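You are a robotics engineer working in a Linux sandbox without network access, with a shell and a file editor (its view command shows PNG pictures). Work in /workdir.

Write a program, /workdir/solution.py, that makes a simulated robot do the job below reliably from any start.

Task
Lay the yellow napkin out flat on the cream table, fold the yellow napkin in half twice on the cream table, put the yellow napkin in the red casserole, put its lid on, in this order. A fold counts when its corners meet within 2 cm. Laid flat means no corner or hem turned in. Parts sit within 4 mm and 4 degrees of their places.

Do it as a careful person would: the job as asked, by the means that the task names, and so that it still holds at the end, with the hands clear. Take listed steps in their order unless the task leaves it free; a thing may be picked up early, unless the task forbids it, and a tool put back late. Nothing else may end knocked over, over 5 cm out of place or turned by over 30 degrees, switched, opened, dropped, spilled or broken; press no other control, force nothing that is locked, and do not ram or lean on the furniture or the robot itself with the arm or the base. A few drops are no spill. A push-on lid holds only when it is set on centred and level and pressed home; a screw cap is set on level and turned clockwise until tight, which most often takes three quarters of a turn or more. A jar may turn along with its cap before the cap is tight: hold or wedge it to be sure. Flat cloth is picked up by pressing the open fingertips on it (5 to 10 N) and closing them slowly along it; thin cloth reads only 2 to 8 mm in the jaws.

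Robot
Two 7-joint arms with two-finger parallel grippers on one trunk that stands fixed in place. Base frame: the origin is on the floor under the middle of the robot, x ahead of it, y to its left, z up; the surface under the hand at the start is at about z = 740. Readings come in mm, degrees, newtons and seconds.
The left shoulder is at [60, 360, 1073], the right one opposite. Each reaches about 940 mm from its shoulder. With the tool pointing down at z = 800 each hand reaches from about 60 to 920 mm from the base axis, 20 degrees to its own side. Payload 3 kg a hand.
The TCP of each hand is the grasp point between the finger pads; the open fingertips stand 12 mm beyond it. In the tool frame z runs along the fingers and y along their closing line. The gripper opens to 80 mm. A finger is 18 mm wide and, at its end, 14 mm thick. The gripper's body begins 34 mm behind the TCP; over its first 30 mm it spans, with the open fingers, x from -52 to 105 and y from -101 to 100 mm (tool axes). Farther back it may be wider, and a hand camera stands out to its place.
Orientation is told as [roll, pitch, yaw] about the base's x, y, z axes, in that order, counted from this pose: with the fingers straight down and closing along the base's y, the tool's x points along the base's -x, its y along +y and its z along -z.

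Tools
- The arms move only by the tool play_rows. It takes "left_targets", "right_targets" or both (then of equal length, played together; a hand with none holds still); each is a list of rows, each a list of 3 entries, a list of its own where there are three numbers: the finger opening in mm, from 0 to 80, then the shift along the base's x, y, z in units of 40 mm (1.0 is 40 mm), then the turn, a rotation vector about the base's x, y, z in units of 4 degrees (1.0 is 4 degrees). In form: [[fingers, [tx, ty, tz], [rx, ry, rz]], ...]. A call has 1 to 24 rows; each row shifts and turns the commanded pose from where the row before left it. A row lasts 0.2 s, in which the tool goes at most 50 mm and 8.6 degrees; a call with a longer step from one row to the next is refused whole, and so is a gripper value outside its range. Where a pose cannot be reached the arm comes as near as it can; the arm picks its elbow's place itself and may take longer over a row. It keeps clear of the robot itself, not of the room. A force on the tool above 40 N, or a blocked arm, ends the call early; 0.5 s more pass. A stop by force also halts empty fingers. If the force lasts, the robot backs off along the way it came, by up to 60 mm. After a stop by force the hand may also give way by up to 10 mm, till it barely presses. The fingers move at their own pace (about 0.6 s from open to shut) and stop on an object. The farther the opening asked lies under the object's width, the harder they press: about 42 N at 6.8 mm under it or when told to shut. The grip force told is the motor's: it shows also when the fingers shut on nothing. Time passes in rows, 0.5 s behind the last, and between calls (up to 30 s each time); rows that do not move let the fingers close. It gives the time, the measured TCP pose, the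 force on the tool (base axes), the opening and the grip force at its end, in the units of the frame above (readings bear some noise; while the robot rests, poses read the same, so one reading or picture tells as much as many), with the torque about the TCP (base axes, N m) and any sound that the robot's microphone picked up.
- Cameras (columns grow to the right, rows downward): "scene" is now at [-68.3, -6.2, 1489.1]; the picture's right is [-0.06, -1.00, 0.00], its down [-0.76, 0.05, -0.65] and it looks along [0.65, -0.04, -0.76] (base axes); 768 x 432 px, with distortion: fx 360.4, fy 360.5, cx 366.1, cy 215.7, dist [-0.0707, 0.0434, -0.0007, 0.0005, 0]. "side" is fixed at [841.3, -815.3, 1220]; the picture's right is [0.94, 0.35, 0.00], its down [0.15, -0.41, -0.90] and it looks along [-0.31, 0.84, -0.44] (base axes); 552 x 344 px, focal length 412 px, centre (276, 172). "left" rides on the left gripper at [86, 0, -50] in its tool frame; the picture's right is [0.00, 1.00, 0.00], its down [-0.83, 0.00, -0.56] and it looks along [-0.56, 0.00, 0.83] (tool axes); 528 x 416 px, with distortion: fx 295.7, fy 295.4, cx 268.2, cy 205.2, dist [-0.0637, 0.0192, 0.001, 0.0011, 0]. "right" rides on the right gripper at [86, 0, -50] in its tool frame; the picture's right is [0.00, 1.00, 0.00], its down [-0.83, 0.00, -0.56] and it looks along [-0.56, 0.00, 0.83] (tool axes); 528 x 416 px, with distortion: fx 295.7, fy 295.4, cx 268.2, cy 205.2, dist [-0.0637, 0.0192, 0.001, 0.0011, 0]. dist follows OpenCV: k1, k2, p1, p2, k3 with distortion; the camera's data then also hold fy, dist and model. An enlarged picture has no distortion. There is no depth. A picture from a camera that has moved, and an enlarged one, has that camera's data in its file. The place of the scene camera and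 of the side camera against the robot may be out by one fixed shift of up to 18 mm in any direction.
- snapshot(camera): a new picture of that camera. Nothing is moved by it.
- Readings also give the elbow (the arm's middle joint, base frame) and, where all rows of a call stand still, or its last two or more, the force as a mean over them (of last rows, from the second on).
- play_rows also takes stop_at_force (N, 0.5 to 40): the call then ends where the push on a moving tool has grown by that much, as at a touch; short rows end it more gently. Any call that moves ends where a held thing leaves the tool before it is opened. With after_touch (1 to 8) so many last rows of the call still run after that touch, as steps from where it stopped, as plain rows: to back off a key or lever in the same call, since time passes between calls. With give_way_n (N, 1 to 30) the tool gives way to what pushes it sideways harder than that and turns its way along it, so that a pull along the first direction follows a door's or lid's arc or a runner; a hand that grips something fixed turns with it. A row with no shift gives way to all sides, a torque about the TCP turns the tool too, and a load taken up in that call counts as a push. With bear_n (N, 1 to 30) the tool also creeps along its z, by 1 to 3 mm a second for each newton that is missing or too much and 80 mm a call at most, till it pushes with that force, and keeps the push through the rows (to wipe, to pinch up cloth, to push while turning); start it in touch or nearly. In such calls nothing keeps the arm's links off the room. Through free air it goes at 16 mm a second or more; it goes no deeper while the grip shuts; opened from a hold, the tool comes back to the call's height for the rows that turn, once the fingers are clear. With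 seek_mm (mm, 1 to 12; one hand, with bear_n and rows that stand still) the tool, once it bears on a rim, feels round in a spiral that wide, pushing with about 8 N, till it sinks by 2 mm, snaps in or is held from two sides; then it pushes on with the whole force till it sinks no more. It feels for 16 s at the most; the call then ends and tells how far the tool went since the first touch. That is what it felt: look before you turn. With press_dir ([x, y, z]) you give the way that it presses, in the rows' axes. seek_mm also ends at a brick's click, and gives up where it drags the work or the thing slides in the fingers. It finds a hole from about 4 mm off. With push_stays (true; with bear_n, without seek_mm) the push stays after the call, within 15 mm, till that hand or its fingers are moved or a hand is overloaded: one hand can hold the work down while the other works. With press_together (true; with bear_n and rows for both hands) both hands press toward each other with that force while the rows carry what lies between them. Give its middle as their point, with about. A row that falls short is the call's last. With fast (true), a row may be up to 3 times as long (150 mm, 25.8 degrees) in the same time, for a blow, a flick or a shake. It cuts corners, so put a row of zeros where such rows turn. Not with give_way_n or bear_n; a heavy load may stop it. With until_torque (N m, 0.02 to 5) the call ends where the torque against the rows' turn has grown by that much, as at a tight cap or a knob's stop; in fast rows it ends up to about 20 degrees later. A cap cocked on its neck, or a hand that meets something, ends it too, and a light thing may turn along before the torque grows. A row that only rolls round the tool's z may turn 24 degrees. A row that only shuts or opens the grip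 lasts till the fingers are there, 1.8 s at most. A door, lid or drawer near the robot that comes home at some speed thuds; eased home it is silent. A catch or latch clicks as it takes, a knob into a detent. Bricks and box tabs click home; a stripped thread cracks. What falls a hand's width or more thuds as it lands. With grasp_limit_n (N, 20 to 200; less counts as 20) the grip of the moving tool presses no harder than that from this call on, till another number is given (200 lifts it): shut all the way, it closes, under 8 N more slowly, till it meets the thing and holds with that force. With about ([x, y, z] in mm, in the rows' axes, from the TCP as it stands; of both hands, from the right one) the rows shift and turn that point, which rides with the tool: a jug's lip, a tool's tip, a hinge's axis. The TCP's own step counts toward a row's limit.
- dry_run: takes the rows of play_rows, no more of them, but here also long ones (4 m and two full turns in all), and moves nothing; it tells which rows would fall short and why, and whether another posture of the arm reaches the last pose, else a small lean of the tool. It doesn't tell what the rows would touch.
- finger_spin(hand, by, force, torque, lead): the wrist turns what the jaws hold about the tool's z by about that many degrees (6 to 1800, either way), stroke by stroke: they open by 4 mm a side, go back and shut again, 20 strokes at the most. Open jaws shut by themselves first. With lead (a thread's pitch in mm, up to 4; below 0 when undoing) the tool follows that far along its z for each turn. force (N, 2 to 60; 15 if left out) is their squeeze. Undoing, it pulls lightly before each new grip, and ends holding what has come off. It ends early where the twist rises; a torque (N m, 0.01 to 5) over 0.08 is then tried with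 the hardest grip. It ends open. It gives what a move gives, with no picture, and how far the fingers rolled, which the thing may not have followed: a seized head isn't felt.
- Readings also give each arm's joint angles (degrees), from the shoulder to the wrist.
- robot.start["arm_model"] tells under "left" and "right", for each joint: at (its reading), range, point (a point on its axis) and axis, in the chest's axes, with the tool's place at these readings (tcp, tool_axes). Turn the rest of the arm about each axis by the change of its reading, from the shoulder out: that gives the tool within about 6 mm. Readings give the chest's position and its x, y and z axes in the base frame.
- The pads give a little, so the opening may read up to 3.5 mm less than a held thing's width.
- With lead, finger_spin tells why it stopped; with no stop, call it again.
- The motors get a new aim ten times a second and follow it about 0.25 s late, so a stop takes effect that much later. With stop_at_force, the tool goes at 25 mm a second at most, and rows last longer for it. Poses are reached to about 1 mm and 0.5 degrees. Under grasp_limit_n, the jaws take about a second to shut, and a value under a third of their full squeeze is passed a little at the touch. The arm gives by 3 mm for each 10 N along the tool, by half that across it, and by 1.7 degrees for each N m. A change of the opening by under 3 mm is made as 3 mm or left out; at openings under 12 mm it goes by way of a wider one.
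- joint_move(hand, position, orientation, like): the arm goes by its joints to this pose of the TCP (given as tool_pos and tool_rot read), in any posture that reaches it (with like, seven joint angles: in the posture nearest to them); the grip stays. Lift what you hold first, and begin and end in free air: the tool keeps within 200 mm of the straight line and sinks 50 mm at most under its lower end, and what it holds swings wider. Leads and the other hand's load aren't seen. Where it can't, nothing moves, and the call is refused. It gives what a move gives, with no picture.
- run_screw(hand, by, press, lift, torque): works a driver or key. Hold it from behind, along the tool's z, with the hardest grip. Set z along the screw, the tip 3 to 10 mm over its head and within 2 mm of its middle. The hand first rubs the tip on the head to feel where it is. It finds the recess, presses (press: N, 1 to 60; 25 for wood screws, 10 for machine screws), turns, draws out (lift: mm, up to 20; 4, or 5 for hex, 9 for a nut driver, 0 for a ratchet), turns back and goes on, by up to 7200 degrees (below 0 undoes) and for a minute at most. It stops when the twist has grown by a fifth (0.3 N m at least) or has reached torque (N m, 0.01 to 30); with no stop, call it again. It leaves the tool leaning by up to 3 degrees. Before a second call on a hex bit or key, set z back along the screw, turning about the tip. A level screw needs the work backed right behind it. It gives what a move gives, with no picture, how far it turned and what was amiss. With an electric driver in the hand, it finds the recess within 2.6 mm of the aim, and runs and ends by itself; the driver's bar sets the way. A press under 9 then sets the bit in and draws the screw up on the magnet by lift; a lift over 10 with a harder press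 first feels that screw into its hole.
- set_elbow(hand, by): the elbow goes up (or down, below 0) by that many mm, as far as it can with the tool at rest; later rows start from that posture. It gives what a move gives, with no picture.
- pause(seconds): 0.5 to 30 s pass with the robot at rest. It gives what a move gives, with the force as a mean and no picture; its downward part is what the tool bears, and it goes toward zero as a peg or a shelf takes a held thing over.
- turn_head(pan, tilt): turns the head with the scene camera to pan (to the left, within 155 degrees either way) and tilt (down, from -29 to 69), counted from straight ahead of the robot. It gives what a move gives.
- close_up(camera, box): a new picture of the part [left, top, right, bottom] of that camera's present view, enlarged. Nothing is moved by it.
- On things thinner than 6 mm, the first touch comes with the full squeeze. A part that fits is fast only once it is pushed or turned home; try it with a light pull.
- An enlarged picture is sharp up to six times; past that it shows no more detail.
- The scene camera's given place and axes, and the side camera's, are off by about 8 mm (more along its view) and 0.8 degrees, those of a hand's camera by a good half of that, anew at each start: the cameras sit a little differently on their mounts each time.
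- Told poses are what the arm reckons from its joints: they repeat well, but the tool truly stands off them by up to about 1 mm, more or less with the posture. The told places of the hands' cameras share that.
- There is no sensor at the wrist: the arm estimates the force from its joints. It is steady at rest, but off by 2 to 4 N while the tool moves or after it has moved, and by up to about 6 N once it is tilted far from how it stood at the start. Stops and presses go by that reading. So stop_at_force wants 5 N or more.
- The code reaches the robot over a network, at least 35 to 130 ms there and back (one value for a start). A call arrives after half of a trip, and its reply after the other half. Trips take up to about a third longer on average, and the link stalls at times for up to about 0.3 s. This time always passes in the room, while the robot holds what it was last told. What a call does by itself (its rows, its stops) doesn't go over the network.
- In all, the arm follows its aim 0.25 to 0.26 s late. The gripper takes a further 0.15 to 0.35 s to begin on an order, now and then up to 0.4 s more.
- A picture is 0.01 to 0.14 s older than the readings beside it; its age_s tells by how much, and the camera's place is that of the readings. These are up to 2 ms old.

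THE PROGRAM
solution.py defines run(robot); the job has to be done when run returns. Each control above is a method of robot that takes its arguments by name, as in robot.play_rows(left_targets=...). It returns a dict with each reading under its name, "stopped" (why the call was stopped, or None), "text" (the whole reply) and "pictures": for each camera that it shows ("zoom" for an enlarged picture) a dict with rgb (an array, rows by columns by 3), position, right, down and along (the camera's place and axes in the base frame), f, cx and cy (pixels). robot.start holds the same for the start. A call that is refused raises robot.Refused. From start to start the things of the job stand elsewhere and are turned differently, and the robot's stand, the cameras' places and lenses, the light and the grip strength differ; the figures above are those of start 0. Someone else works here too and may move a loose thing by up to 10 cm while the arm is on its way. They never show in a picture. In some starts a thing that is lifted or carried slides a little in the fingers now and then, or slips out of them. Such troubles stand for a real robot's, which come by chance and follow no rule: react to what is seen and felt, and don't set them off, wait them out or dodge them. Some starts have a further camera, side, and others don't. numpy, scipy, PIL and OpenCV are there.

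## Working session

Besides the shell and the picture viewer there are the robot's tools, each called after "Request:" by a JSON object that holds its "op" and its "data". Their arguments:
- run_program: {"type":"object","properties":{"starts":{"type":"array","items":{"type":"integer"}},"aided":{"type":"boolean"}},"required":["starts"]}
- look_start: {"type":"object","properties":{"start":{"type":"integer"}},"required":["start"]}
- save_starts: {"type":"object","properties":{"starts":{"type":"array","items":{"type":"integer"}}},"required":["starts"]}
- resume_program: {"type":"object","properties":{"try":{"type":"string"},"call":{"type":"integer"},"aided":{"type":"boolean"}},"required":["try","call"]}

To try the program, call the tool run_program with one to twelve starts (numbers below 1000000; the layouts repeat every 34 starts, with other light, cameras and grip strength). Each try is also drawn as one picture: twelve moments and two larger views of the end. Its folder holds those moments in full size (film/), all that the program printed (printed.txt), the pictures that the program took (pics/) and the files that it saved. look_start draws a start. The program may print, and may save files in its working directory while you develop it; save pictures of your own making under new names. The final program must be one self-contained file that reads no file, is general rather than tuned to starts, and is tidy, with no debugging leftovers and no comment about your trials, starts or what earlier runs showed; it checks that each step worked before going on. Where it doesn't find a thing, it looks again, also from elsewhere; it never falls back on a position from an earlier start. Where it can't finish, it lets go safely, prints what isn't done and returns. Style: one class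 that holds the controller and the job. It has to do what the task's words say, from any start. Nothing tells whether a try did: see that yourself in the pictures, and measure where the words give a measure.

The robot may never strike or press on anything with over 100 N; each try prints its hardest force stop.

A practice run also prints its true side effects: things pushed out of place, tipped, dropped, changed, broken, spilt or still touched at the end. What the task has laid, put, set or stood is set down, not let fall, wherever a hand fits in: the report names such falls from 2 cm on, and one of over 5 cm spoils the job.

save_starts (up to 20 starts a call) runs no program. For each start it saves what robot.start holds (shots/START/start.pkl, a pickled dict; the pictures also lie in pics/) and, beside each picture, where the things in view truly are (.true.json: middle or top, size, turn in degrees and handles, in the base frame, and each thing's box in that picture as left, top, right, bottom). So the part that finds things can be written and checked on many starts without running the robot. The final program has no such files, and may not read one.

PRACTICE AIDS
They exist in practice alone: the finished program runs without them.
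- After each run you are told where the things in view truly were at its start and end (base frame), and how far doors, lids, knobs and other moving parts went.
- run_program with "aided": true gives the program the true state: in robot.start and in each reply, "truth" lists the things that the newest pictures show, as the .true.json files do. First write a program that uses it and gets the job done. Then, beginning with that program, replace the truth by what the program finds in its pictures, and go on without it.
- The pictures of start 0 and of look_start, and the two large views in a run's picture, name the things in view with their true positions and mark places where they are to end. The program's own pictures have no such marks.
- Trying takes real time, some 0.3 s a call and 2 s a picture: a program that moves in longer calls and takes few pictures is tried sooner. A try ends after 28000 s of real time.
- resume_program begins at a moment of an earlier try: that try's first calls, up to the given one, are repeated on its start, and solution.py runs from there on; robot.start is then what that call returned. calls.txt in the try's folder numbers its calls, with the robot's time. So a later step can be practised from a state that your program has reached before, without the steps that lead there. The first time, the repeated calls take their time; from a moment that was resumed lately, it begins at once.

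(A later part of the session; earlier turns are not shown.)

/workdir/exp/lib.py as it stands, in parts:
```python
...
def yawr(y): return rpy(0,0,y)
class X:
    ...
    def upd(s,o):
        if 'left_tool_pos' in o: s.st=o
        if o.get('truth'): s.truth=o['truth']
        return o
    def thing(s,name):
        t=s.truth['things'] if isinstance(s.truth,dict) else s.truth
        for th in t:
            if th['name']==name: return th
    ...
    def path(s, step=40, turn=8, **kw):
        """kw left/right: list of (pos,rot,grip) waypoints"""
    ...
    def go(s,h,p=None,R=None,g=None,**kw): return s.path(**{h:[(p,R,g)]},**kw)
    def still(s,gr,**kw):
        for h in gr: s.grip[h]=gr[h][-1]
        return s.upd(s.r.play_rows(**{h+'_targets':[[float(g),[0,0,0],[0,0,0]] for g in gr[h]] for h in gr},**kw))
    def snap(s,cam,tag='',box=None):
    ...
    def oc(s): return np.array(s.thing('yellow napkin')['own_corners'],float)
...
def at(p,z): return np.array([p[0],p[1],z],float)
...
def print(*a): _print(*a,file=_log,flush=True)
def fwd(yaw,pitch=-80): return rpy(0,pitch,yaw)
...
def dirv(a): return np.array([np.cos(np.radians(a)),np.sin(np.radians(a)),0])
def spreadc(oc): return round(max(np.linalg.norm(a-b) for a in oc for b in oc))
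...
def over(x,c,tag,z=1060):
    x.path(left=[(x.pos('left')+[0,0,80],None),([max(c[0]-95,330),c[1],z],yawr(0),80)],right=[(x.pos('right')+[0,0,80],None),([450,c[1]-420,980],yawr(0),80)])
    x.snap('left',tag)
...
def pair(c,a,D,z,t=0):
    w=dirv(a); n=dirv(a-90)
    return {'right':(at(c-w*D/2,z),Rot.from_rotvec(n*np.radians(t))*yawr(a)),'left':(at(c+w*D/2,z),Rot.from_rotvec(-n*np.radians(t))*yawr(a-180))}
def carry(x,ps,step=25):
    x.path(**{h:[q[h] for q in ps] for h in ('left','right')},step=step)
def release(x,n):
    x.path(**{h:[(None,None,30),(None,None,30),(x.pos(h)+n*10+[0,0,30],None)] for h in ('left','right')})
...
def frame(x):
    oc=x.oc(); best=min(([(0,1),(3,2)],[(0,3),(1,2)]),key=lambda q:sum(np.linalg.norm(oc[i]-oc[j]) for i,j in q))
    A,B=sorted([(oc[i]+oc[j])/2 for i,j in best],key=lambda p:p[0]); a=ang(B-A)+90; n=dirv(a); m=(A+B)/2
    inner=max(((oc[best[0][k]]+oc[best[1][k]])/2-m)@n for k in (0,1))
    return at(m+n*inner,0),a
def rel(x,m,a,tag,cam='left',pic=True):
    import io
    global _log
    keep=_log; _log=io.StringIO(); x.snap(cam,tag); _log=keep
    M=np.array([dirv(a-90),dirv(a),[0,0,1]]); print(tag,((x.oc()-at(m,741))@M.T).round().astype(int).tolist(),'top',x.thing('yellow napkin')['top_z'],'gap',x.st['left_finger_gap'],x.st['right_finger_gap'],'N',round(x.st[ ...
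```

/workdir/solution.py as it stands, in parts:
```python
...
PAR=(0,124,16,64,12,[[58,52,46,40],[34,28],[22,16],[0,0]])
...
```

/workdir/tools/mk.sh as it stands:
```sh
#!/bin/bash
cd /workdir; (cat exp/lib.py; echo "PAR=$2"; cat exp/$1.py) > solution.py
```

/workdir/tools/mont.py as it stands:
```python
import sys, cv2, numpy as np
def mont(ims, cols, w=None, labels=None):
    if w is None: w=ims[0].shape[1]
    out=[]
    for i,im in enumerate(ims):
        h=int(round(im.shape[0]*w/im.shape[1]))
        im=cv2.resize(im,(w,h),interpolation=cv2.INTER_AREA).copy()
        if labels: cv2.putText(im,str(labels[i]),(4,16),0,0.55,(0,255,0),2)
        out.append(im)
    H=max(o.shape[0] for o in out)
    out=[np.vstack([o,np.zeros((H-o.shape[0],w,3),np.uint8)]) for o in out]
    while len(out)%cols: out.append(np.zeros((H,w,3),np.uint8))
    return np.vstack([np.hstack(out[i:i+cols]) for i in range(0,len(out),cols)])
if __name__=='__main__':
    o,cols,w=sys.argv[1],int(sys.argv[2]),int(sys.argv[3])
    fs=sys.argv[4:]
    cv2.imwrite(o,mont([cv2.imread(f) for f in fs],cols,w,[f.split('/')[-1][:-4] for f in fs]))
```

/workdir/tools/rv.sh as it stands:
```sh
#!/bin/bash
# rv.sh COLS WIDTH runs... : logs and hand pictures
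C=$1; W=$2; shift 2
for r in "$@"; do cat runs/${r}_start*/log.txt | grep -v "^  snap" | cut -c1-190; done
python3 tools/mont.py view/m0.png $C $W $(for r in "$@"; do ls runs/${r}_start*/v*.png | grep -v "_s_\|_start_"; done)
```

Request:
{"op": "resume_program", "data": {"try": "runs/019_start9", "call": 42, "aided": true}}

```text
start 9: the program ran to its end; ended at 120 s after 17 calls; force stops 0; side effects: chapati cloth is still touched; picture: runs/025_start9/film.png
truly, at the start (base frame, mm): yellow napkin middle [649.0, -285.0, 746.0], its own corners [[574.0, -272.0, 741.0], [458.0, -346.0, 743.0], [669.0, -223.0, 750.0], [851.0, -261.0, 750.0]], 53% lying open; cream table top [647.0, 345.0, 740.0], turned -90.0 degrees; hot box top [415.0, -20.0, 748.0], turned -90.0 degrees; red casserole lid middle [769.0, 87.0, 763.0], turned 63.0 degrees; red casserole middle [415.0, -20.0, 775.0], turned -90.0 degrees
truly, at the end (base frame, mm): yellow napkin middle [455.0, 306.0, 860.0], its own corners [[448.0, 291.0, 761.0], [474.0, 256.0, 799.0], [492.0, 216.0, 816.0], [468.0, 295.0, 755.0]], 11% lying open; cream table top [647.0, 345.0, 740.0], turned -90.0 degrees; hot box top [415.0, -20.0, 748.0], turned -90.0 degrees; red casserole lid middle [769.0, 87.0, 763.0], turned 63.0 degrees; red casserole middle [415.0, -20.0, 775.0], turned -90.0 degrees
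```

```bash
cd /workdir; tools/rv.sh 6 320 023 024 025
```

```text
(0, 124, 16, 80, 5, [[74, 68, 62, 56, 50, 44], [38, 32, 26], [20, 14], [0, 0]])
start [[-143, 1, 0], [-146, -6, 1], [142, -4, 0], [147, -1, 0]] top 760.0 gap 80.0 80.0 N 0 0 z 1061.5 980.5
c44 [[-132, 2, 0], [-133, -4, 1], [127, -13, 0], [133, -10, 0]] top 764.0 gap 43.5 42.6 N 1 0 z 753.7 754.0
c26 [[-124, 2, 0], [-125, -3, 1], [117, -18, 0], [124, -15, 0]] top 770.0 gap 26.0 26.0 N 1 1 z 753.8 754.0
c14 [[-116, 2, 0], [-118, -2, 1], [114, -14, 0], [122, -10, 0]] top 777.0 gap 13.7 15.1 N 3 8 z 753.8 754.0
c0 [[-118, 4, 0], [-121, 2, 1], [105, -18, 0], [122, -9, 0]] top 778.0 gap 1.5 3.1 N 37 36 z 753.9 754.1
z785 [[-113, 8, 0], [-116, 5, 1], [97, -21, 0], [114, -10, 0]] top 795.0 gap 1.5 3.1 N 36 36 z 783.6 782.1
z935 [[-3, 7, 58], [-8, 11, 54], [9, -20, 77], [12, 3, 53]] top 945.0 gap 1.5 3.1 N 36 36 z 935.4 934.6
(0, 124, 16, 44, 10, [[38, 32], [26], [20, 14], [0, 0]])
start [[-143, 1, 0], [-146, -6, 1], [142, -4, 0], [147, -1, 0]] top 760.0 gap 80.0 80.0 N 0 0 z 1061.5 980.5
c32 [[-138, -1, 0], [-140, -8, 1], [135, -8, 0], [140, -5, 0]] top 759.0 gap 31.5 31.1 N 1 2 z 753.4 753.8
c26 [[-135, 0, 0], [-137, -8, 1], [137, -1, 0], [142, 3, 0]] top 769.0 gap 23.9 23.7 N 2 2 z 753.5 753.9
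c14 [[-131, 1, 0], [-133, -5, 1], [140, -4, 0], [145, -1, 0]] top 763.0 gap 13.0 13.4 N 2 3 z 753.5 753.8
c0 [[-127, -3, 0], [-130, -6, 1], [145, 2, 0], [149, 6, 0]] top 758.0 gap 1.5 0.0 N 36 28 z 753.6 753.8
STOP stopped in row 3 (right hand): the held thing left the tool; the commanded pose is now the measured one
z785 [[-130, 3, 0], [-134, 2, 1], [146, 10, 0], [149, 13, 0]] top 781.0 gap 1.5 0.0 N 36 28 z 779.1 777.8
z935 [[-32, 151, 0], [-20, 95, 5], [21, 117, 15], [38, 92, 0]] top 937.0 gap 1.5 0.0 N 36 28 z 935.2 934.9
(0, 124, 16, 64, 12, [[58, 52, 46, 40], [34, 28], [22, 16], [0, 0]])
start [[-143, 1, 0], [-146, -6, 1], [142, -4, 0], [147, -1, 0]] top 760.0 gap 80.0 80.0 N 0 0 z 1061.5 980.5
c40 [[-132, 0, 0], [-133, -7, 1], [126, -12, 0], [132, -9, 0]] top 763.0 gap 40.1 38.2 N 0 0 z 753.2 753.7
c28 [[-125, 0, 0], [-125, -8, 1], [120, -14, 0], [125, -11, 0]] top 768.0 gap 27.5 25.0 N 1 0 z 753.2 753.7
c16 [[-120, 0, 0], [-121, -7, 1], [115, -15, 0], [123, -11, 0]] top 770.0 gap 16.4 16.0 N 0 6 z 753.4 753.7
c0 [[-117, 2, 0], [-118, -4, 1], [113, -17, 0], [122, -11, 0]] top 773.0 gap 1.5 11.5 N 31 34 z 753.4 753.7
z785 [[-113, 8, 0], [-116, 3, 1], [98, -31, 0], [120, -13, 0]] top 792.0 gap 1.5 11.5 N 31 33 z 780.2 778.0
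z935 [[-6, 52, 25], [-2, 17, 59], [-10, -22, 75], [13, 46, 21]] top 949.0 gap 1.5 11.5 N 31 33 z 935.7 936.0
```

View /workdir/view/m0.png

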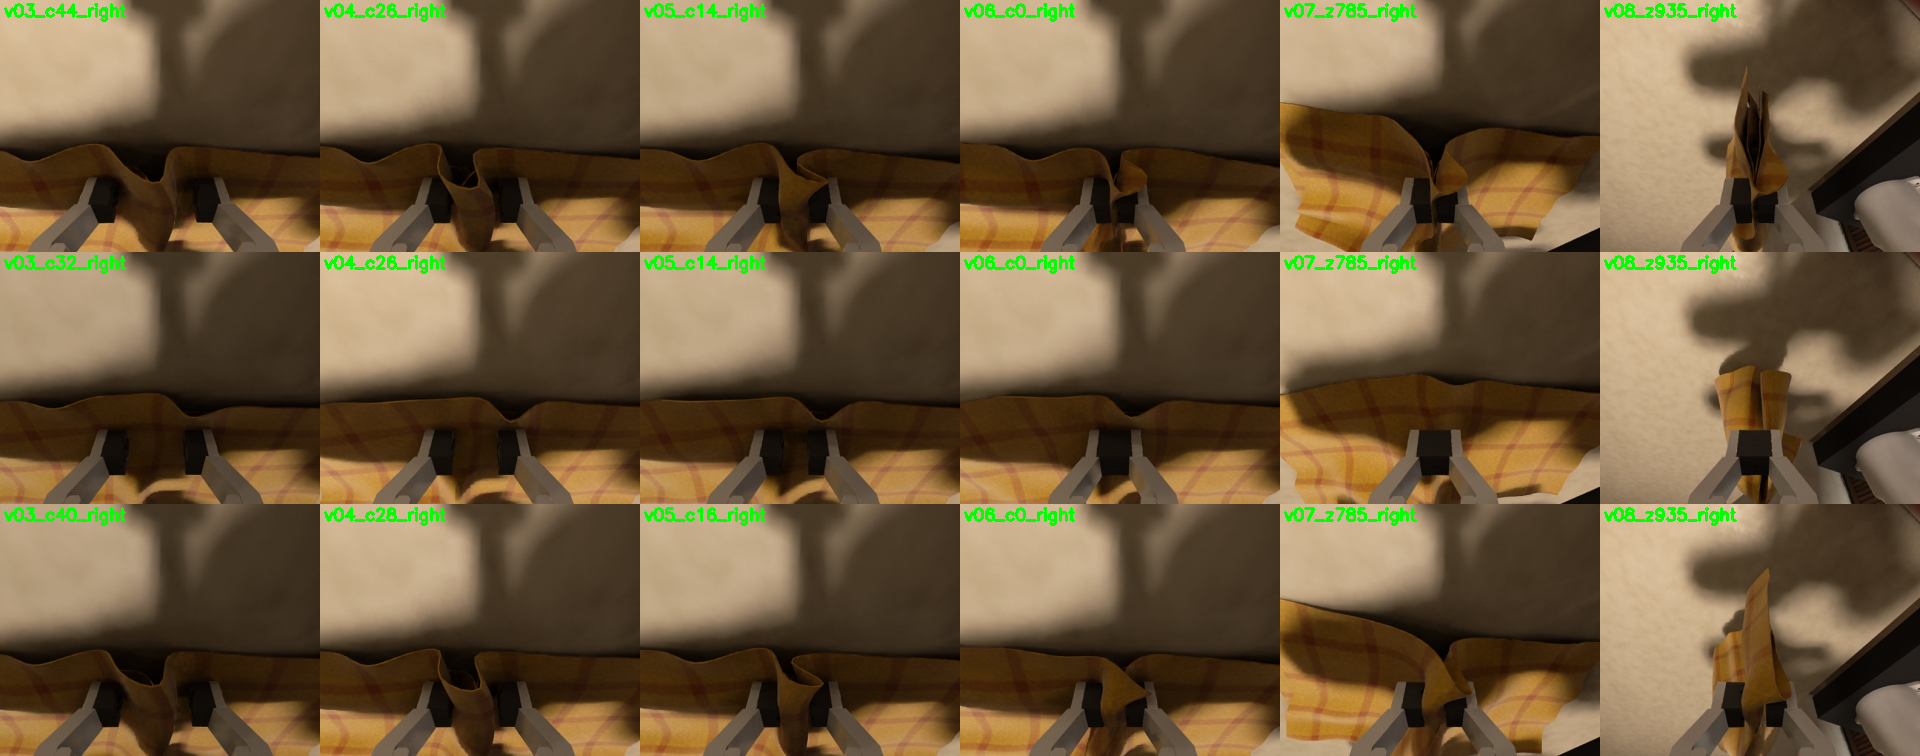

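```bash
cd /workdir; cat > tools/cell.py <<'EOF'
import glob,pickle,numpy as np
D=[];S=[]
for f in glob.glob('runs/*/v*.pkl'):
    try: p,t=pickle.load(open(f,'rb'))
    except Exception: continue
    if not t: continue
    t=t['things'] if isinstance(t,dict) else t
    n=[th for th in t if 'napkin' in th['name']]
    if not n: continue
    n=n[0]; oc=np.array(n['own_corners']); c=np.array(n['corners'])
    for q in c:
        for o in oc:
            d=np.linalg.norm(q-o)
            if 5<d<160: D.append(d)
    if n['lies_open']>=0.97: S+=[np.linalg.norm(oc[i]-oc[(i+1)%4]) for i in range(4)]
D=np.array(D); h,_=np.histogram(D,np.arange(4,161,1))
print(len(D)); print(' '.join(f'{i+4}:{v}' for i,v in enumerate(h) if v>=6))
print(np.percentile(S,[10,50,90,100]))
EOF
python3 tools/cell.py
```

```text
4147
5:25 6:9 7:24 8:6 12:6 15:20 16:35 17:34 18:22 19:10 21:7 22:11 23:9 25:9 26:7 27:6 29:12 31:11 32:19 33:27 34:17 35:23 36:22 37:16 38:18 39:10 40:9 41:13 42:15 43:13 44:6 45:25 46:9 47:10 48:23 49:30 50:26 51:18 52:12 53:16 54:20 55:9 57:7 58:13 59:8 60:6 61:6 62:12 63:16 64:15 65:26 66:14 67:47 68:37 69:22 70:8 71:15 72:15 73:16 74:9 75:11 76:9 77:12 78:8 79:10 80:19 81:32 82:22 83:12 84:18 85:21 86:28 87:26 88:23 89:15 90:17 91:19 92:23 93:19 94:18 95:21 96:11 97:17 98:18 99:18 100:14 101:35 102:28 103:38 104:33 105:37 106:33 107:39 108:56 109:50 110:37 111:49 112:43 113:40 114:36 115:32 116:48 117:40 118:50 119:58 120:48 121:53 122:55 123:54 124:56 125:45 126:51 127:52 128:43 129:57 130:42 131:56 132:53 133:68 134:67 135:53 136:50 137:56 138:51 139:62 140:51 141:74 142:52 143:64 144:40 145:39 146:28 147:26 148:35 149:33 150:44 151:59 152:52 153:40 154:38 155:30 156:24 157:36 158:33 159:42
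[285.39204213 288.64202416 290.71046736 291.58017765]
```

```bash
cd /workdir; cat > exp/e19.py <<'EOF'
def run(robot):
    x=X(robot); x.snap('left','s'); m,a=frame(x); n=dirv(a); C=np.array(x.thing('red casserole')['centre'])
    tilt,D,inset,gap,f,parts=PAR; print(PAR)
    c=m+n*(inset+D/2); rel(x,m,a,'start','right')
    x.path(**{h:[(p,R,gap)] for h,(p,R) in pair(c,a,D+70,880,tilt).items()})
    carry(x,[pair(c,a,D,800,tilt),pair(c,a,D,770,tilt),pair(c,a,D,757,tilt)])
    B=lambda rows,**k: x.still({'left':rows,'right':rows},**k)
    B([gap]*3,bear_n=f)
    for p in parts:
        o=B(p,bear_n=f); rel(x,m,a,'c%d'%p[-1],'right')
        if o['stopped']: print('STOP')
    carry(x,[pair(c,a,D,790,tilt),pair(c,a,D,925,tilt)],step=15); rel(x,m,a,'up','right')
    c3=np.array([490,C[1]+290,0]); n=dirv(0); e=c3+n*45
    carry(x,[pair(e-n*175,90,D,925,tilt)]); x.upd(x.r.pause(seconds=1))
    carry(x,[pair(e-n*160,90,D,875,tilt),pair(e-n*110,90,D,860,tilt),pair(e-n*25,90,D,785,tilt),pair(e,90,D,765,tilt)],step=20); rel(x,e,90,'laid','right')
    release(x,n); carry(x,[pair(e+n*10,90,D+100,850,tilt)]); over(x,c3,'fold2',960); rel(x,e,90,'end'); print('spread',spreadc(x.oc()))
EOF
tools/mk.sh e19 "(0,124,16,80,9,[[74,68,62,56,50,44,38,32,26],[20,14],[0,0]])"
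```

```text
(no output)
```

Request:
{"op": "resume_program", "data": {"try": "runs/019_start9", "call": 42, "aided": true}}

```text
start 9: the program ran to its end; ended at 134 s after 22 calls; force stops 0; side effects: none; picture: runs/026_start9/film.png
truly, at the start (base frame, mm): yellow napkin middle [649.0, -285.0, 746.0], its own corners [[574.0, -272.0, 741.0], [458.0, -346.0, 743.0], [669.0, -223.0, 750.0], [851.0, -261.0, 750.0]], 53% lying open; cream table top [647.0, 345.0, 740.0], turned -90.0 degrees; hot box top [415.0, -20.0, 748.0], turned -90.0 degrees; red casserole lid middle [769.0, 87.0, 763.0], turned 63.0 degrees; red casserole middle [415.0, -20.0, 775.0], turned -90.0 degrees
truly, at the end (base frame, mm): yellow napkin middle [492.0, 256.0, 749.0], its own corners [[411.0, 201.0, 741.0], [406.0, 205.0, 741.0], [445.0, 173.0, 741.0], [420.0, 215.0, 741.0]], 28% lying open; cream table top [647.0, 345.0, 740.0], turned -90.0 degrees; hot box top [415.0, -20.0, 748.0], turned -90.0 degrees; red casserole lid middle [769.0, 87.0, 763.0], turned 63.0 degrees; red casserole middle [415.0, -20.0, 775.0], turned -90.0 degrees
```

Request:
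{"op": "resume_program", "data": {"try": "runs/019_start4", "call": 42, "aided": true}}

```text
start 4: the program ran to its end; ended at 137 s after 22 calls; force stops 0; side effects: none; picture: runs/027_start4/film.png
truly, at the start (base frame, mm): yellow napkin middle [685.0, -290.0, 745.0], its own corners [[603.0, -281.0, 741.0], [506.0, -381.0, 743.0], [699.0, -228.0, 743.0], [880.0, -236.0, 755.0]], 53% lying open; cream table top [647.0, 345.0, 740.0], turned -90.0 degrees; hot box top [415.0, -20.0, 748.0], turned -90.0 degrees; red casserole lid middle [742.0, 46.0, 763.0], turned -30.0 degrees; red casserole middle [415.0, -20.0, 775.0], turned -90.0 degrees
truly, at the end (base frame, mm): yellow napkin middle [497.0, 253.0, 749.0], its own corners [[416.0, 194.0, 741.0], [431.0, 182.0, 742.0], [451.0, 174.0, 741.0], [417.0, 212.0, 741.0]], 27% lying open; cream table top [647.0, 345.0, 740.0], turned -90.0 degrees; hot box top [415.0, -20.0, 748.0], turned -90.0 degrees; red casserole lid middle [742.0, 46.0, 763.0], turned -30.0 degrees; red casserole middle [415.0, -20.0, 775.0], turned -90.0 degrees
```

Request:
{"op": "resume_program", "data": {"try": "runs/019_start17", "call": 47, "aided": true}}

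```text
start 17: the program ran to its end; ended at 139 s after 22 calls; force stops 2, the hardest at 40 N; side effects: none; picture: runs/028_start17/film.png
truly, at the start (base frame, mm): yellow napkin middle [605.0, -285.0, 746.0], its own corners [[531.0, -287.0, 741.0], [427.0, -379.0, 742.0], [619.0, -223.0, 742.0], [798.0, -218.0, 749.0]], 54% lying open; cream table top [647.0, 345.0, 740.0], turned -90.0 degrees; hot box top [415.0, -20.0, 748.0], turned -90.0 degrees; red casserole lid middle [733.0, 17.0, 763.0], turned -101.0 degrees; red casserole middle [415.0, -20.0, 775.0], turned -90.0 degrees
truly, at the end (base frame, mm): yellow napkin middle [486.0, 228.0, 746.0], its own corners [[412.0, 186.0, 742.0], [430.0, 163.0, 746.0], [442.0, 150.0, 741.0], [433.0, 150.0, 743.0]], 27% lying open; cream table top [647.0, 345.0, 740.0], turned -90.0 degrees; hot box top [415.0, -20.0, 748.0], turned -90.0 degrees; red casserole lid middle [733.0, 17.0, 763.0], turned -101.0 degrees; red casserole middle [415.0, -20.0, 775.0], turned -90.0 degrees
```

```bash
cd /workdir; sed -i 's/_s_\\|_start_/_s_\\|_start_\\|_end_/' tools/rv.sh; tools/rv.sh 6 320 026 027 028
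```

```text
(0, 124, 16, 80, 9, [[74, 68, 62, 56, 50, 44, 38, 32, 26], [20, 14], [0, 0]])
start [[-143, 1, 0], [-146, -6, 1], [142, -4, 0], [147, -1, 0]] top 760.0 gap 80.0 80.0 N 0 0 z 1061.5 980.5
c26 [[-115, -2, 0], [-116, -8, 1], [112, -13, 0], [119, -12, 0]] top 772.0 gap 26.5 26.5 N 0 0 z 753.5 753.9
c14 [[-109, -3, 0], [-111, -6, 1], [105, -22, 0], [121, -12, 0]] top 773.0 gap 13.7 14.1 N 0 14 z 753.6 753.7
c0 [[-111, -1, 0], [-114, -3, 1], [105, -22, 0], [121, -12, 0]] top 773.0 gap 1.5 9.2 N 36 36 z 753.6 753.8
up [[-14, 12, 44], [-18, 19, 40], [1, -17, 61], [11, 10, 36]] top 932.0 gap 1.5 3.1 N 36 36 z 922.4 918.5
laid [[-120, -71, 0], [-125, -66, 0], [-89, -97, 0], [-112, -56, 0]] top 776.0 gap 1.5 3.1 N 36 36 z 765.2 767.5
end [[-124, -69, 0], [-129, -65, 0], [-90, -97, 0], [-115, -55, 0]] top 769.0 gap 79.8 80.0 N 0 0 z 959.0 979.8
spread 50
(0, 124, 16, 80, 9, [[74, 68, 62, 56, 50, 44, 38, 32, 26], [20, 14], [0, 0]])
start [[-149, 5, 0], [-140, -15, 2], [144, -5, 1], [145, -5, 0]] top 763.0 gap 79.9 79.9 N 0 0 z 1060.2 980.9
c26 [[-123, 0, 0], [-113, -14, 1], [112, -23, 0], [114, -22, 0]] top 774.0 gap 25.7 24.5 N 0 2 z 753.3 754.5
c14 [[-118, 0, 0], [-106, -14, 1], [101, -28, 1], [113, -22, 0]] top 777.0 gap 12.8 11.7 N 1 1 z 753.2 754.5
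c0 [[-117, 2, 0], [-102, -11, 1], [99, -30, 0], [114, -22, 0]] top 777.0 gap 1.8 3.1 N 6 24 z 753.3 754.2
up [[-19, 6, 46], [-20, -5, 59], [10, -13, 59], [5, 7, 35]] top 943.0 gap 1.6 3.1 N 6 23 z 922.0 920.5
laid [[-119, -75, 0], [-104, -87, 1], [-85, -95, 0], [-118, -57, 0]] top 791.0 gap 1.6 3.1 N 6 23 z 765.1 767.8
end [[-119, -76, 0], [-104, -88, 1], [-84, -96, 0], [-118, -58, 0]] top 773.0 gap 79.9 79.9 N 0 0 z 960.2 979.1
spread 51
(0, 124, 16, 80, 9, [[74, 68, 62, 56, 50, 44, 38, 32, 26], [20, 14], [0, 0]])
start [[-144, -7, 0], [-143, -11, 0], [141, -25, 0], [146, 7, 0]] top 760.0 gap 79.9 79.6 N 0 0 z 1059.4 979.8
c26 [[-134, -10, 3], [-133, -12, 3], [132, -26, 0], [137, 10, 0]] top 762.0 gap 62.3 59.4 N 0 1 z 752.1 755.4
STOP
c14 [[-119, 8, 0], [-102, -28, 0], [108, -26, 3], [129, 6, 0]] top 776.0 gap 14.1 14.5 N 0 0 z 755.0 756.0
STOP
c0 [[-119, 9, 0], [-99, -28, 0], [108, -26, 4], [129, 6, 0]] top 776.0 gap 0.0 5.7 N 21 5 z 752.5 755.0
STOP
up [[22, -6, 45], [-15, -28, 66], [24, -23, 62], [-1, -24, 46]] top 945.0 gap 0.0 5.7 N 21 5 z 924.4 924.8
laid [[-122, -84, 1], [-104, -107, 6], [-93, -120, 0], [-102, -120, 2]] top 786.0 gap 0.0 5.7 N 21 5 z 764.5 765.6
end [[-123, -84, 1], [-105, -107, 5], [-93, -120, 0], [-102, -120, 2]] top 766.0 gap 80.1 80.1 N 0 0 z 959.5 978.4
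spread 47
```

View /workdir/view/m0.png

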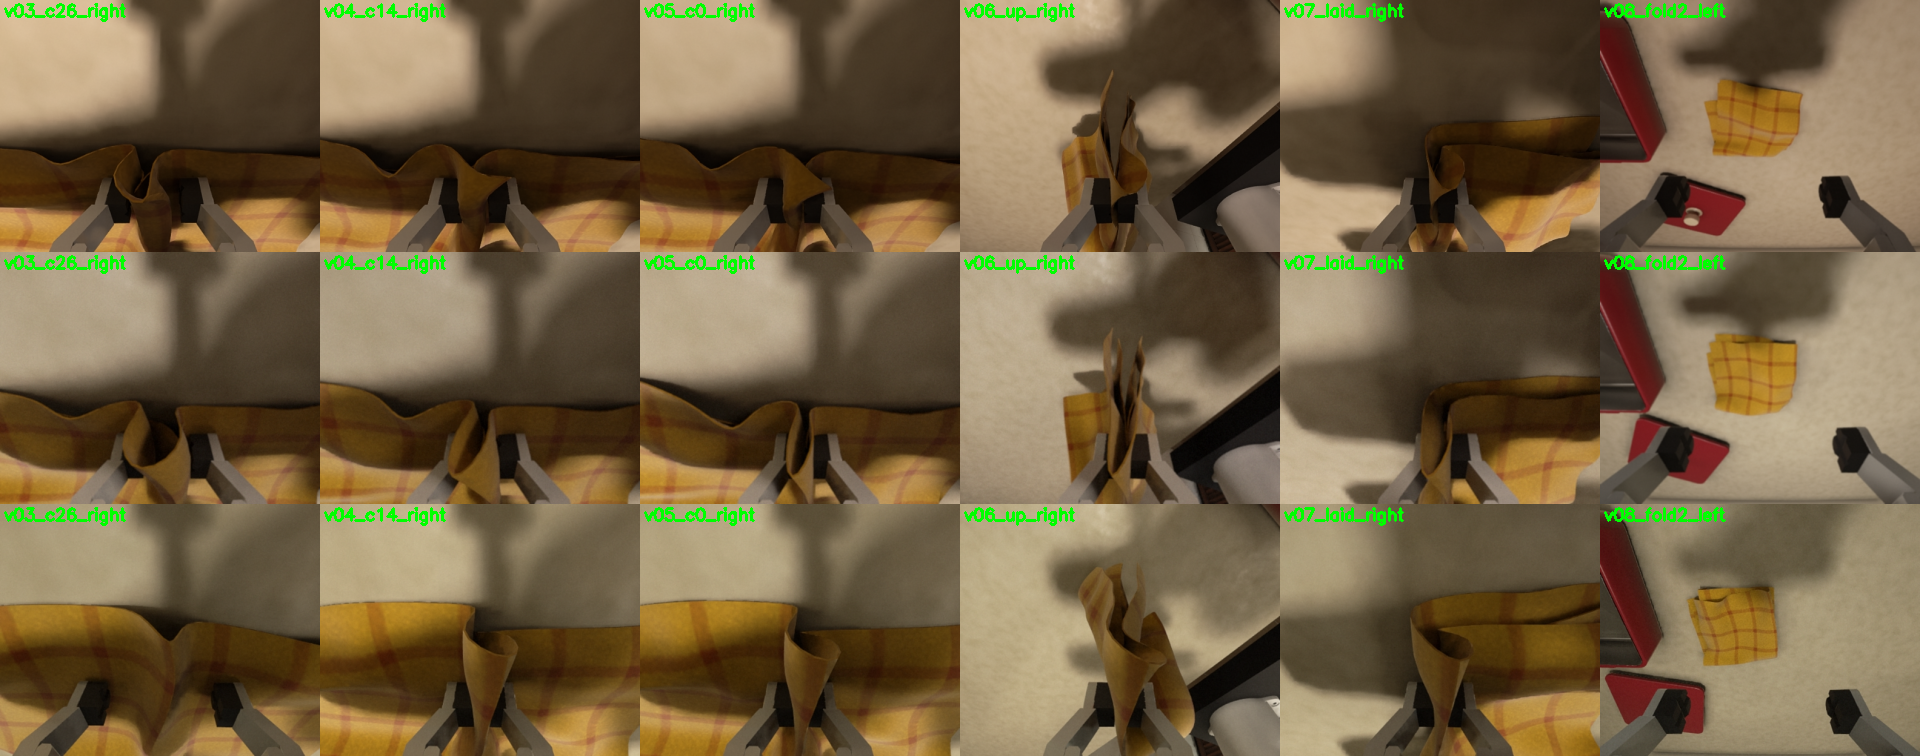

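```bash
cd /workdir; cat > exp/e20.py <<'EOF'
def run(robot):
    x=X(robot); x.snap('left','s'); m,a=frame(x); n=dirv(a); C=np.array(x.thing('red casserole')['centre'])
    tilt,D,inset,f,strokes=PAR; print(PAR)
    c=m+n*(inset+D/2); rel(x,m,a,'start','right'); gap=strokes[0][0]
    x.path(**{h:[(p,R,gap)] for h,(p,R) in pair(c,a,D+70,880,tilt).items()})
    carry(x,[pair(c,a,D,800,tilt),pair(c,a,D,770,tilt)])
    B=lambda rows,**k: x.still({'left':rows,'right':rows},**k)
    for i,st in enumerate(strokes):
        if i:
            carry(x,[pair(c,a,D,768,tilt)],step=10); B([st[0]]*3); rel(x,m,a,'open','right')
        carry(x,[pair(c,a,D,756,tilt)]); B([st[0]]*3,bear_n=f)
        for g0,g1 in zip(st,st[1:]):
            o=B(list(range(g0-6,max(g1,11),-6))+[g1,g1],bear_n=f); rel(x,m,a,'c%d'%g1,'right')
            if o['stopped']: print('STOP')
    carry(x,[pair(c,a,D,790,tilt),pair(c,a,D,925,tilt)],step=15); rel(x,m,a,'up','right')
    c3=np.array([490,C[1]+290,0]); n=dirv(0); e=c3+n*45
    carry(x,[pair(e-n*175,90,D,925,tilt)]); x.upd(x.r.pause(seconds=1))
    carry(x,[pair(e-n*160,90,D,865,tilt),pair(e-n*110,90,D,845,tilt),pair(e-n*25,90,D,780,tilt),pair(e,90,D,765,tilt)],step=20)
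    release(x,n); carry(x,[pair(e+n*10,90,D+100,850,tilt)]); over(x,c3,'fold2',960); rel(x,e,90,'end'); print('spread',spreadc(x.oc()))
EOF
tools/mk.sh e20 "(0,124,18,8,[[80,35],[80,24,0]])"
```

```text
(no output)
```

Request:
{"op": "resume_program", "data": {"try": "runs/019_start9", "call": 42, "aided": true}}

```text
start 9: the program ran to its end; ended at 152 s after 27 calls; force stops 0; side effects: none; picture: runs/029_start9/film.png
truly, at the start (base frame, mm): yellow napkin middle [649.0, -285.0, 746.0], its own corners [[574.0, -272.0, 741.0], [458.0, -346.0, 743.0], [669.0, -223.0, 750.0], [851.0, -261.0, 750.0]], 53% lying open; cream table top [647.0, 345.0, 740.0], turned -90.0 degrees; hot box top [415.0, -20.0, 748.0], turned -90.0 degrees; red casserole lid middle [769.0, 87.0, 763.0], turned 63.0 degrees; red casserole middle [415.0, -20.0, 775.0], turned -90.0 degrees
truly, at the end (base frame, mm): yellow napkin middle [509.0, 248.0, 747.0], its own corners [[444.0, 180.0, 741.0], [436.0, 188.0, 743.0], [464.0, 166.0, 741.0], [429.0, 200.0, 741.0]], 27% lying open; cream table top [647.0, 345.0, 740.0], turned -90.0 degrees; hot box top [415.0, -20.0, 748.0], turned -90.0 degrees; red casserole lid middle [769.0, 87.0, 763.0], turned 63.0 degrees; red casserole middle [415.0, -20.0, 775.0], turned -90.0 degrees
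```

Request:
{"op": "resume_program", "data": {"try": "runs/019_start4", "call": 42, "aided": true}}

```text
start 4: the program ran to its end; ended at 147 s after 27 calls; force stops 0; side effects: none; picture: runs/030_start4/film.png
truly, at the start (base frame, mm): yellow napkin middle [685.0, -290.0, 745.0], its own corners [[603.0, -281.0, 741.0], [506.0, -381.0, 743.0], [699.0, -228.0, 743.0], [880.0, -236.0, 755.0]], 53% lying open; cream table top [647.0, 345.0, 740.0], turned -90.0 degrees; hot box top [415.0, -20.0, 748.0], turned -90.0 degrees; red casserole lid middle [742.0, 46.0, 763.0], turned -30.0 degrees; red casserole middle [415.0, -20.0, 775.0], turned -90.0 degrees
truly, at the end (base frame, mm): yellow napkin middle [518.0, 254.0, 748.0], its own corners [[436.0, 210.0, 741.0], [444.0, 193.0, 742.0], [457.0, 185.0, 741.0], [433.0, 212.0, 741.0]], 26% lying open; cream table top [647.0, 345.0, 740.0], turned -90.0 degrees; hot box top [415.0, -20.0, 748.0], turned -90.0 degrees; red casserole lid middle [742.0, 46.0, 763.0], turned -30.0 degrees; red casserole middle [415.0, -20.0, 775.0], turned -90.0 degrees
```

```bash
cd /workdir; tools/rv.sh 6 320 029 030
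```

```text
(0, 124, 18, 8, [[80, 35], [80, 24, 0]])
start [[-143, 1, 0], [-146, -6, 1], [142, -4, 0], [147, -1, 0]] top 760.0 gap 80.0 80.0 N 0 0 z 1061.5 980.5
c35 [[-122, 0, 0], [-122, -7, 1], [115, -17, 0], [120, -15, 0]] top 771.0 gap 33.8 33.6 N 1 0 z 753.3 754.0
open [[-122, 0, 0], [-123, -7, 1], [116, -17, 0], [120, -15, 0]] top 771.0 gap 80.0 79.6 N 0 0 z 765.5 764.0
c24 [[-93, -3, 0], [-96, -8, 1], [84, -23, 2], [93, -23, 1]] top 783.0 gap 23.7 23.7 N 1 0 z 753.2 754.0
c0 [[-77, -14, 0], [-81, -10, 1], [71, -33, 0], [93, -25, 0]] top 783.0 gap 1.5 2.9 N 36 36 z 753.4 753.9
up [[-12, -17, 92], [-16, -11, 87], [13, -19, 81], [11, -4, 62]] top 951.0 gap 1.5 2.9 N 36 36 z 921.3 919.7
end [[-91, -90, 0], [-99, -82, 2], [-71, -104, 0], [-106, -70, 0]] top 764.0 gap 80.0 80.0 N 0 0 z 959.8 979.8
spread 49
(0, 124, 18, 8, [[80, 35], [80, 24, 0]])
start [[-149, 5, 0], [-140, -15, 2], [144, -5, 1], [145, -5, 0]] top 763.0 gap 79.9 79.9 N 0 0 z 1060.2 980.9
c35 [[-122, -2, 0], [-110, -17, 1], [112, -24, 0], [114, -24, 0]] top 775.0 gap 34.9 25.9 N 0 1 z 753.0 754.4
open [[-127, 0, 0], [-117, -14, 1], [117, -24, 0], [120, -23, 0]] top 773.0 gap 79.7 79.9 N 0 0 z 764.8 764.4
c24 [[-102, -2, 0], [-89, -15, 1], [87, -28, 0], [91, -28, 0]] top 788.0 gap 23.9 23.0 N 0 0 z 753.0 754.3
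c0 [[-101, 0, 0], [-83, -13, 1], [77, -29, 1], [95, -22, 0]] top 790.0 gap 9.5 3.4 N 22 8 z 753.0 754.2
up [[-3, 4, 64], [-9, -9, 77], [7, -10, 79], [12, 10, 57]] top 956.0 gap 8.6 3.4 N 19 8 z 922.0 920.5
end [[-99, -60, 0], [-91, -77, 1], [-78, -85, 0], [-102, -58, 0]] top 769.0 gap 79.9 79.9 N 0 0 z 959.6 980.5
spread 36
```

View /workdir/view/m0.png

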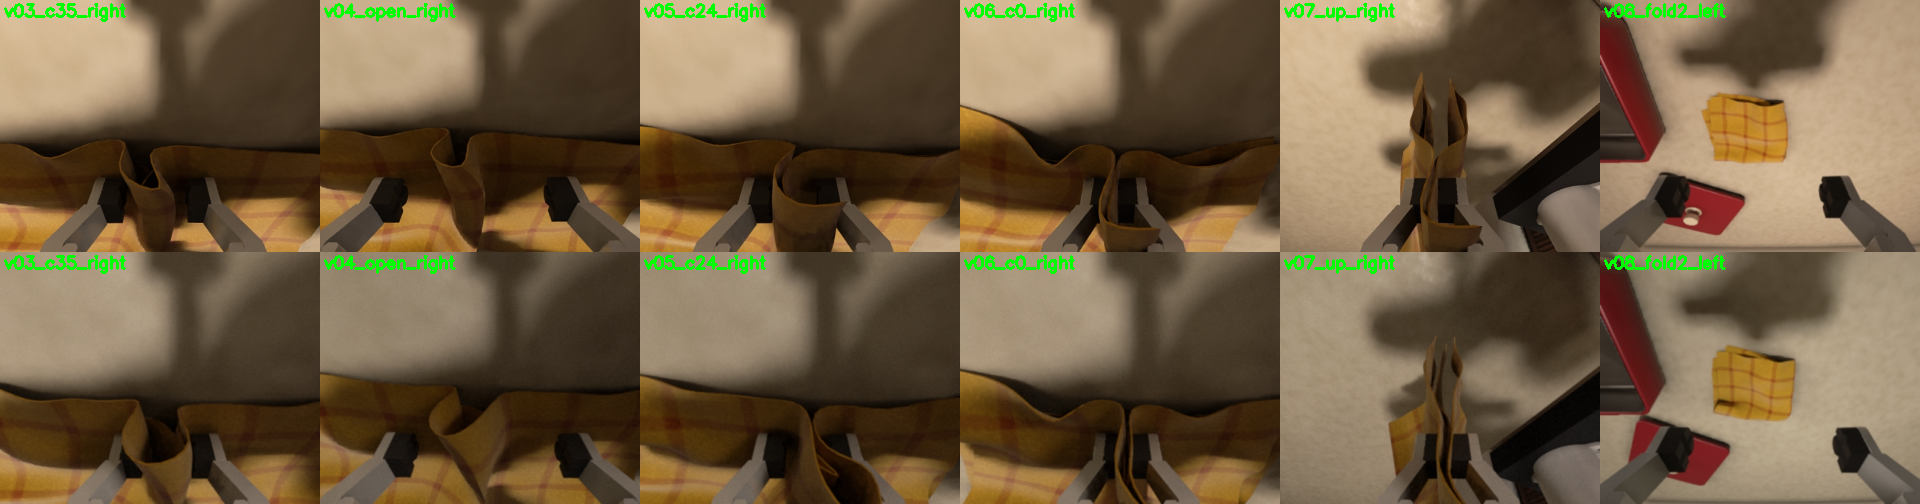

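```bash
cd /workdir; cat > exp/e21.py <<'EOF'
def run(robot):
    x=X(robot); x.snap('left','s'); m,a=frame(x); n=dirv(a); C=np.array(x.thing('red casserole')['centre'])
    tilt,D,inset,f,strokes,zc=PAR; print(PAR)
    c=m+n*(inset+D/2); rel(x,m,a,'start','right'); gap=strokes[0][0]
    x.path(**{h:[(p,R,gap)] for h,(p,R) in pair(c,a,D+70,880,tilt).items()})
    carry(x,[pair(c,a,D,800,tilt),pair(c,a,D,770,tilt)])
    B=lambda rows,**k: x.still({'left':rows,'right':rows},**k)
    for i,st in enumerate(strokes):
        if i:
            carry(x,[pair(c,a,D,764,tilt)],step=10); B([st[0]]*3)
        carry(x,[pair(c,a,D,756,tilt)]); B([st[0]]*3,bear_n=f)
        for g0,g1 in zip(st,st[1:]):
            o=B(list(range(g0-6,max(g1,11),-6))+[g1,g1],bear_n=f); rel(x,m,a,'c%d'%g1,'right')
            if o['stopped']: print('STOP')
    carry(x,[pair(c,a,D,zc,tilt)],step=5); B([g1]*2); rel(x,m,a,'raised','right')
    B(list(range(g1-6,11,-6))+[0,0,0]); rel(x,m,a,'shut','right')
    carry(x,[pair(c,a,D,790,tilt),pair(c,a,D,925,tilt)],step=15); rel(x,m,a,'up','right')
    c3=np.array([490,C[1]+290,0]); n=dirv(0); e=c3+n*45
    carry(x,[pair(e-n*175,90,D,925,tilt)]); x.upd(x.r.pause(seconds=1))
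    carry(x,[pair(e-n*160,90,D,865,tilt),pair(e-n*110,90,D,845,tilt),pair(e-n*25,90,D,780,tilt),pair(e,90,D,765,tilt)],step=20)
    release(x,n); carry(x,[pair(e+n*10,90,D+100,850,tilt)]); over(x,c3,'fold2',960); rel(x,e,90,'end'); print('spread',spreadc(x.oc()))
EOF
tools/mk.sh e21 "(0,124,18,8,[[80,38],[80,34]],762)"
```

```text
(no output)
```

Request:
{"op": "resume_program", "data": {"try": "runs/019_start9", "call": 42, "aided": true}}

```text
start 9: the program ran to its end; ended at 147 s after 29 calls; force stops 0; side effects: none; picture: runs/031_start9/film.png
truly, at the start (base frame, mm): yellow napkin middle [649.0, -285.0, 746.0], its own corners [[574.0, -272.0, 741.0], [458.0, -346.0, 743.0], [669.0, -223.0, 750.0], [851.0, -261.0, 750.0]], 53% lying open; cream table top [647.0, 345.0, 740.0], turned -90.0 degrees; hot box top [415.0, -20.0, 748.0], turned -90.0 degrees; red casserole lid middle [769.0, 87.0, 763.0], turned 63.0 degrees; red casserole middle [415.0, -20.0, 775.0], turned -90.0 degrees
truly, at the end (base frame, mm): yellow napkin middle [498.0, 244.0, 748.0], its own corners [[435.0, 165.0, 741.0], [435.0, 163.0, 742.0], [458.0, 168.0, 741.0], [430.0, 191.0, 741.0]], 27% lying open; cream table top [647.0, 345.0, 740.0], turned -90.0 degrees; hot box top [415.0, -20.0, 748.0], turned -90.0 degrees; red casserole lid middle [769.0, 87.0, 763.0], turned 63.0 degrees; red casserole middle [415.0, -20.0, 775.0], turned -90.0 degrees
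```

Request:
{"op": "resume_program", "data": {"try": "runs/019_start4", "call": 42, "aided": true}}

```text
start 4: the program ran to its end; ended at 153 s after 29 calls; force stops 0; side effects: none; picture: runs/032_start4/film.png
truly, at the start (base frame, mm): yellow napkin middle [685.0, -290.0, 745.0], its own corners [[603.0, -281.0, 741.0], [506.0, -381.0, 743.0], [699.0, -228.0, 743.0], [880.0, -236.0, 755.0]], 53% lying open; cream table top [647.0, 345.0, 740.0], turned -90.0 degrees; hot box top [415.0, -20.0, 748.0], turned -90.0 degrees; red casserole lid middle [742.0, 46.0, 763.0], turned -30.0 degrees; red casserole middle [415.0, -20.0, 775.0], turned -90.0 degrees
truly, at the end (base frame, mm): yellow napkin middle [489.0, 236.0, 747.0], its own corners [[448.0, 141.0, 741.0], [467.0, 147.0, 741.0], [498.0, 162.0, 741.0], [441.0, 163.0, 741.0]], 27% lying open; cream table top [647.0, 345.0, 740.0], turned -90.0 degrees; hot box top [415.0, -20.0, 748.0], turned -90.0 degrees; red casserole lid middle [742.0, 46.0, 763.0], turned -30.0 degrees; red casserole middle [415.0, -20.0, 775.0], turned -90.0 degrees
```

```bash
cd /workdir; tools/rv.sh 6 320 031 032
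```

```text
(0, 124, 18, 8, [[80, 38], [80, 34]], 762)
start [[-143, 1, 0], [-146, -6, 1], [142, -4, 0], [147, -1, 0]] top 760.0 gap 80.0 80.0 N 0 0 z 1061.5 980.5
c38 [[-122, 0, 0], [-123, -7, 1], [117, -17, 0], [121, -15, 0]] top 769.0 gap 35.9 36.8 N 1 0 z 753.3 754.0
c34 [[-100, -3, 0], [-102, -8, 1], [91, -22, 3], [94, -22, 4]] top 781.0 gap 33.6 33.0 N 0 0 z 753.5 753.9
raised [[-105, -1, 0], [-106, -5, 1], [91, -27, 0], [95, -24, 0]] top 786.0 gap 33.6 32.8 N 0 0 z 758.8 757.6
shut [[-105, -1, 0], [-107, -5, 1], [82, -28, 0], [92, -21, 2]] top 784.0 gap 0.0 3.1 N 28 36 z 758.8 757.6
up [[1, -13, 62], [-7, -19, 68], [16, -14, 79], [22, 1, 61]] top 950.0 gap 0.0 3.1 N 28 36 z 925.4 924.6
end [[-100, -105, 0], [-100, -107, 1], [-77, -102, 0], [-105, -79, 0]] top 773.0 gap 80.0 80.0 N 0 0 z 960.5 980.2
spread 36
(0, 124, 18, 8, [[80, 38], [80, 34]], 762)
start [[-149, 5, 0], [-140, -15, 2], [144, -5, 1], [145, -5, 0]] top 763.0 gap 79.9 79.9 N 0 0 z 1060.2 980.9
c38 [[-128, 2, 0], [-118, -13, 1], [118, -20, 1], [119, -20, 0]] top 773.0 gap 37.8 36.4 N 0 0 z 753.2 754.3
c34 [[-107, -2, 0], [-95, -14, 1], [91, -28, 1], [91, -30, 0]] top 786.0 gap 33.5 34.0 N 0 2 z 753.4 754.5
raised [[-109, -1, 0], [-98, -14, 1], [91, -32, 1], [91, -32, 0]] top 786.0 gap 33.7 33.5 N 0 0 z 759.8 758.0
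shut [[-105, -5, 0], [-86, -18, 1], [75, -36, 0], [89, -30, 0]] top 792.0 gap 0.0 3.6 N 18 8 z 759.8 758.1
up [[-1, -23, 63], [-8, -23, 85], [10, -30, 87], [20, -19, 68]] top 959.0 gap 0.0 3.6 N 18 8 z 925.3 924.6
end [[-87, -129, 0], [-68, -123, 0], [-37, -108, 0], [-94, -107, 0]] top 775.0 gap 79.9 79.9 N 0 0 z 959.6 980.9
spread 57
```

View /workdir/view/m0.png

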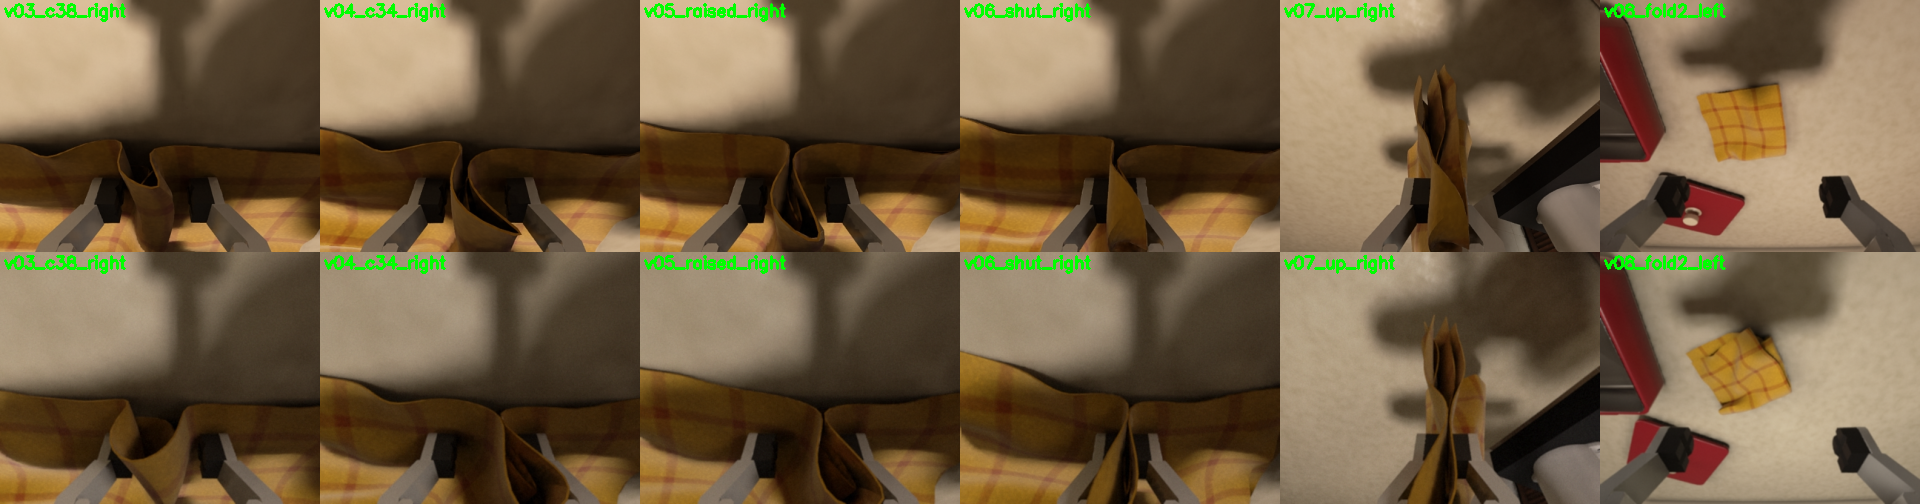

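```bash
cd /workdir; cat > exp/e22.py <<'EOF'
def run(robot):
    x=X(robot); x.snap('left','s'); m,a=frame(x); n=dirv(a); C=np.array(x.thing('red casserole')['centre'])
    v,gap,f=PAR; print(PAR); rel(x,m,a,'start','left')
    p=m+n*v; R=yawr(a)
    x.path(left=[([560,C[1]+620,1000],yawr(-90),80)],right=[(at(p,900),R,gap)])
    x.go('right',at(p,770)); x.go('right',at(p,756)); x.still({'right':[gap]*3},bear_n=f)
    x.still({'right':list(range(gap-6,11,-6))+[0,0]},bear_n=f); rel(x,m,a,'shut','right')
    x.go('right',at(p,830),step=15); rel(x,m,a,'z830','right')
    x.go('right',at(p,890),step=15); rel(x,m,a,'z890','right')
    x.go('right',at(p,1000),step=20)
    q=np.array([500,C[1]+250,1080]); x.go('right',q,yawr(90),step=20)
    x.go('left',q+[0,190,-100],fwd(-90)); x.upd(x.r.pause(seconds=1)); rel(x,q,90,'hang','left')
    x.snap('scene','hang',box=[130,50,370,250])
    x.go('right',q,yawr(0),step=20); x.upd(x.r.pause(seconds=1)); rel(x,q,0,'hang0','left')
    x.go('right',q,yawr(90),step=20); x.upd(x.r.pause(seconds=1))
EOF
tools/mk.sh e22 "(126,80,7)"
```

```text
(no output)
```

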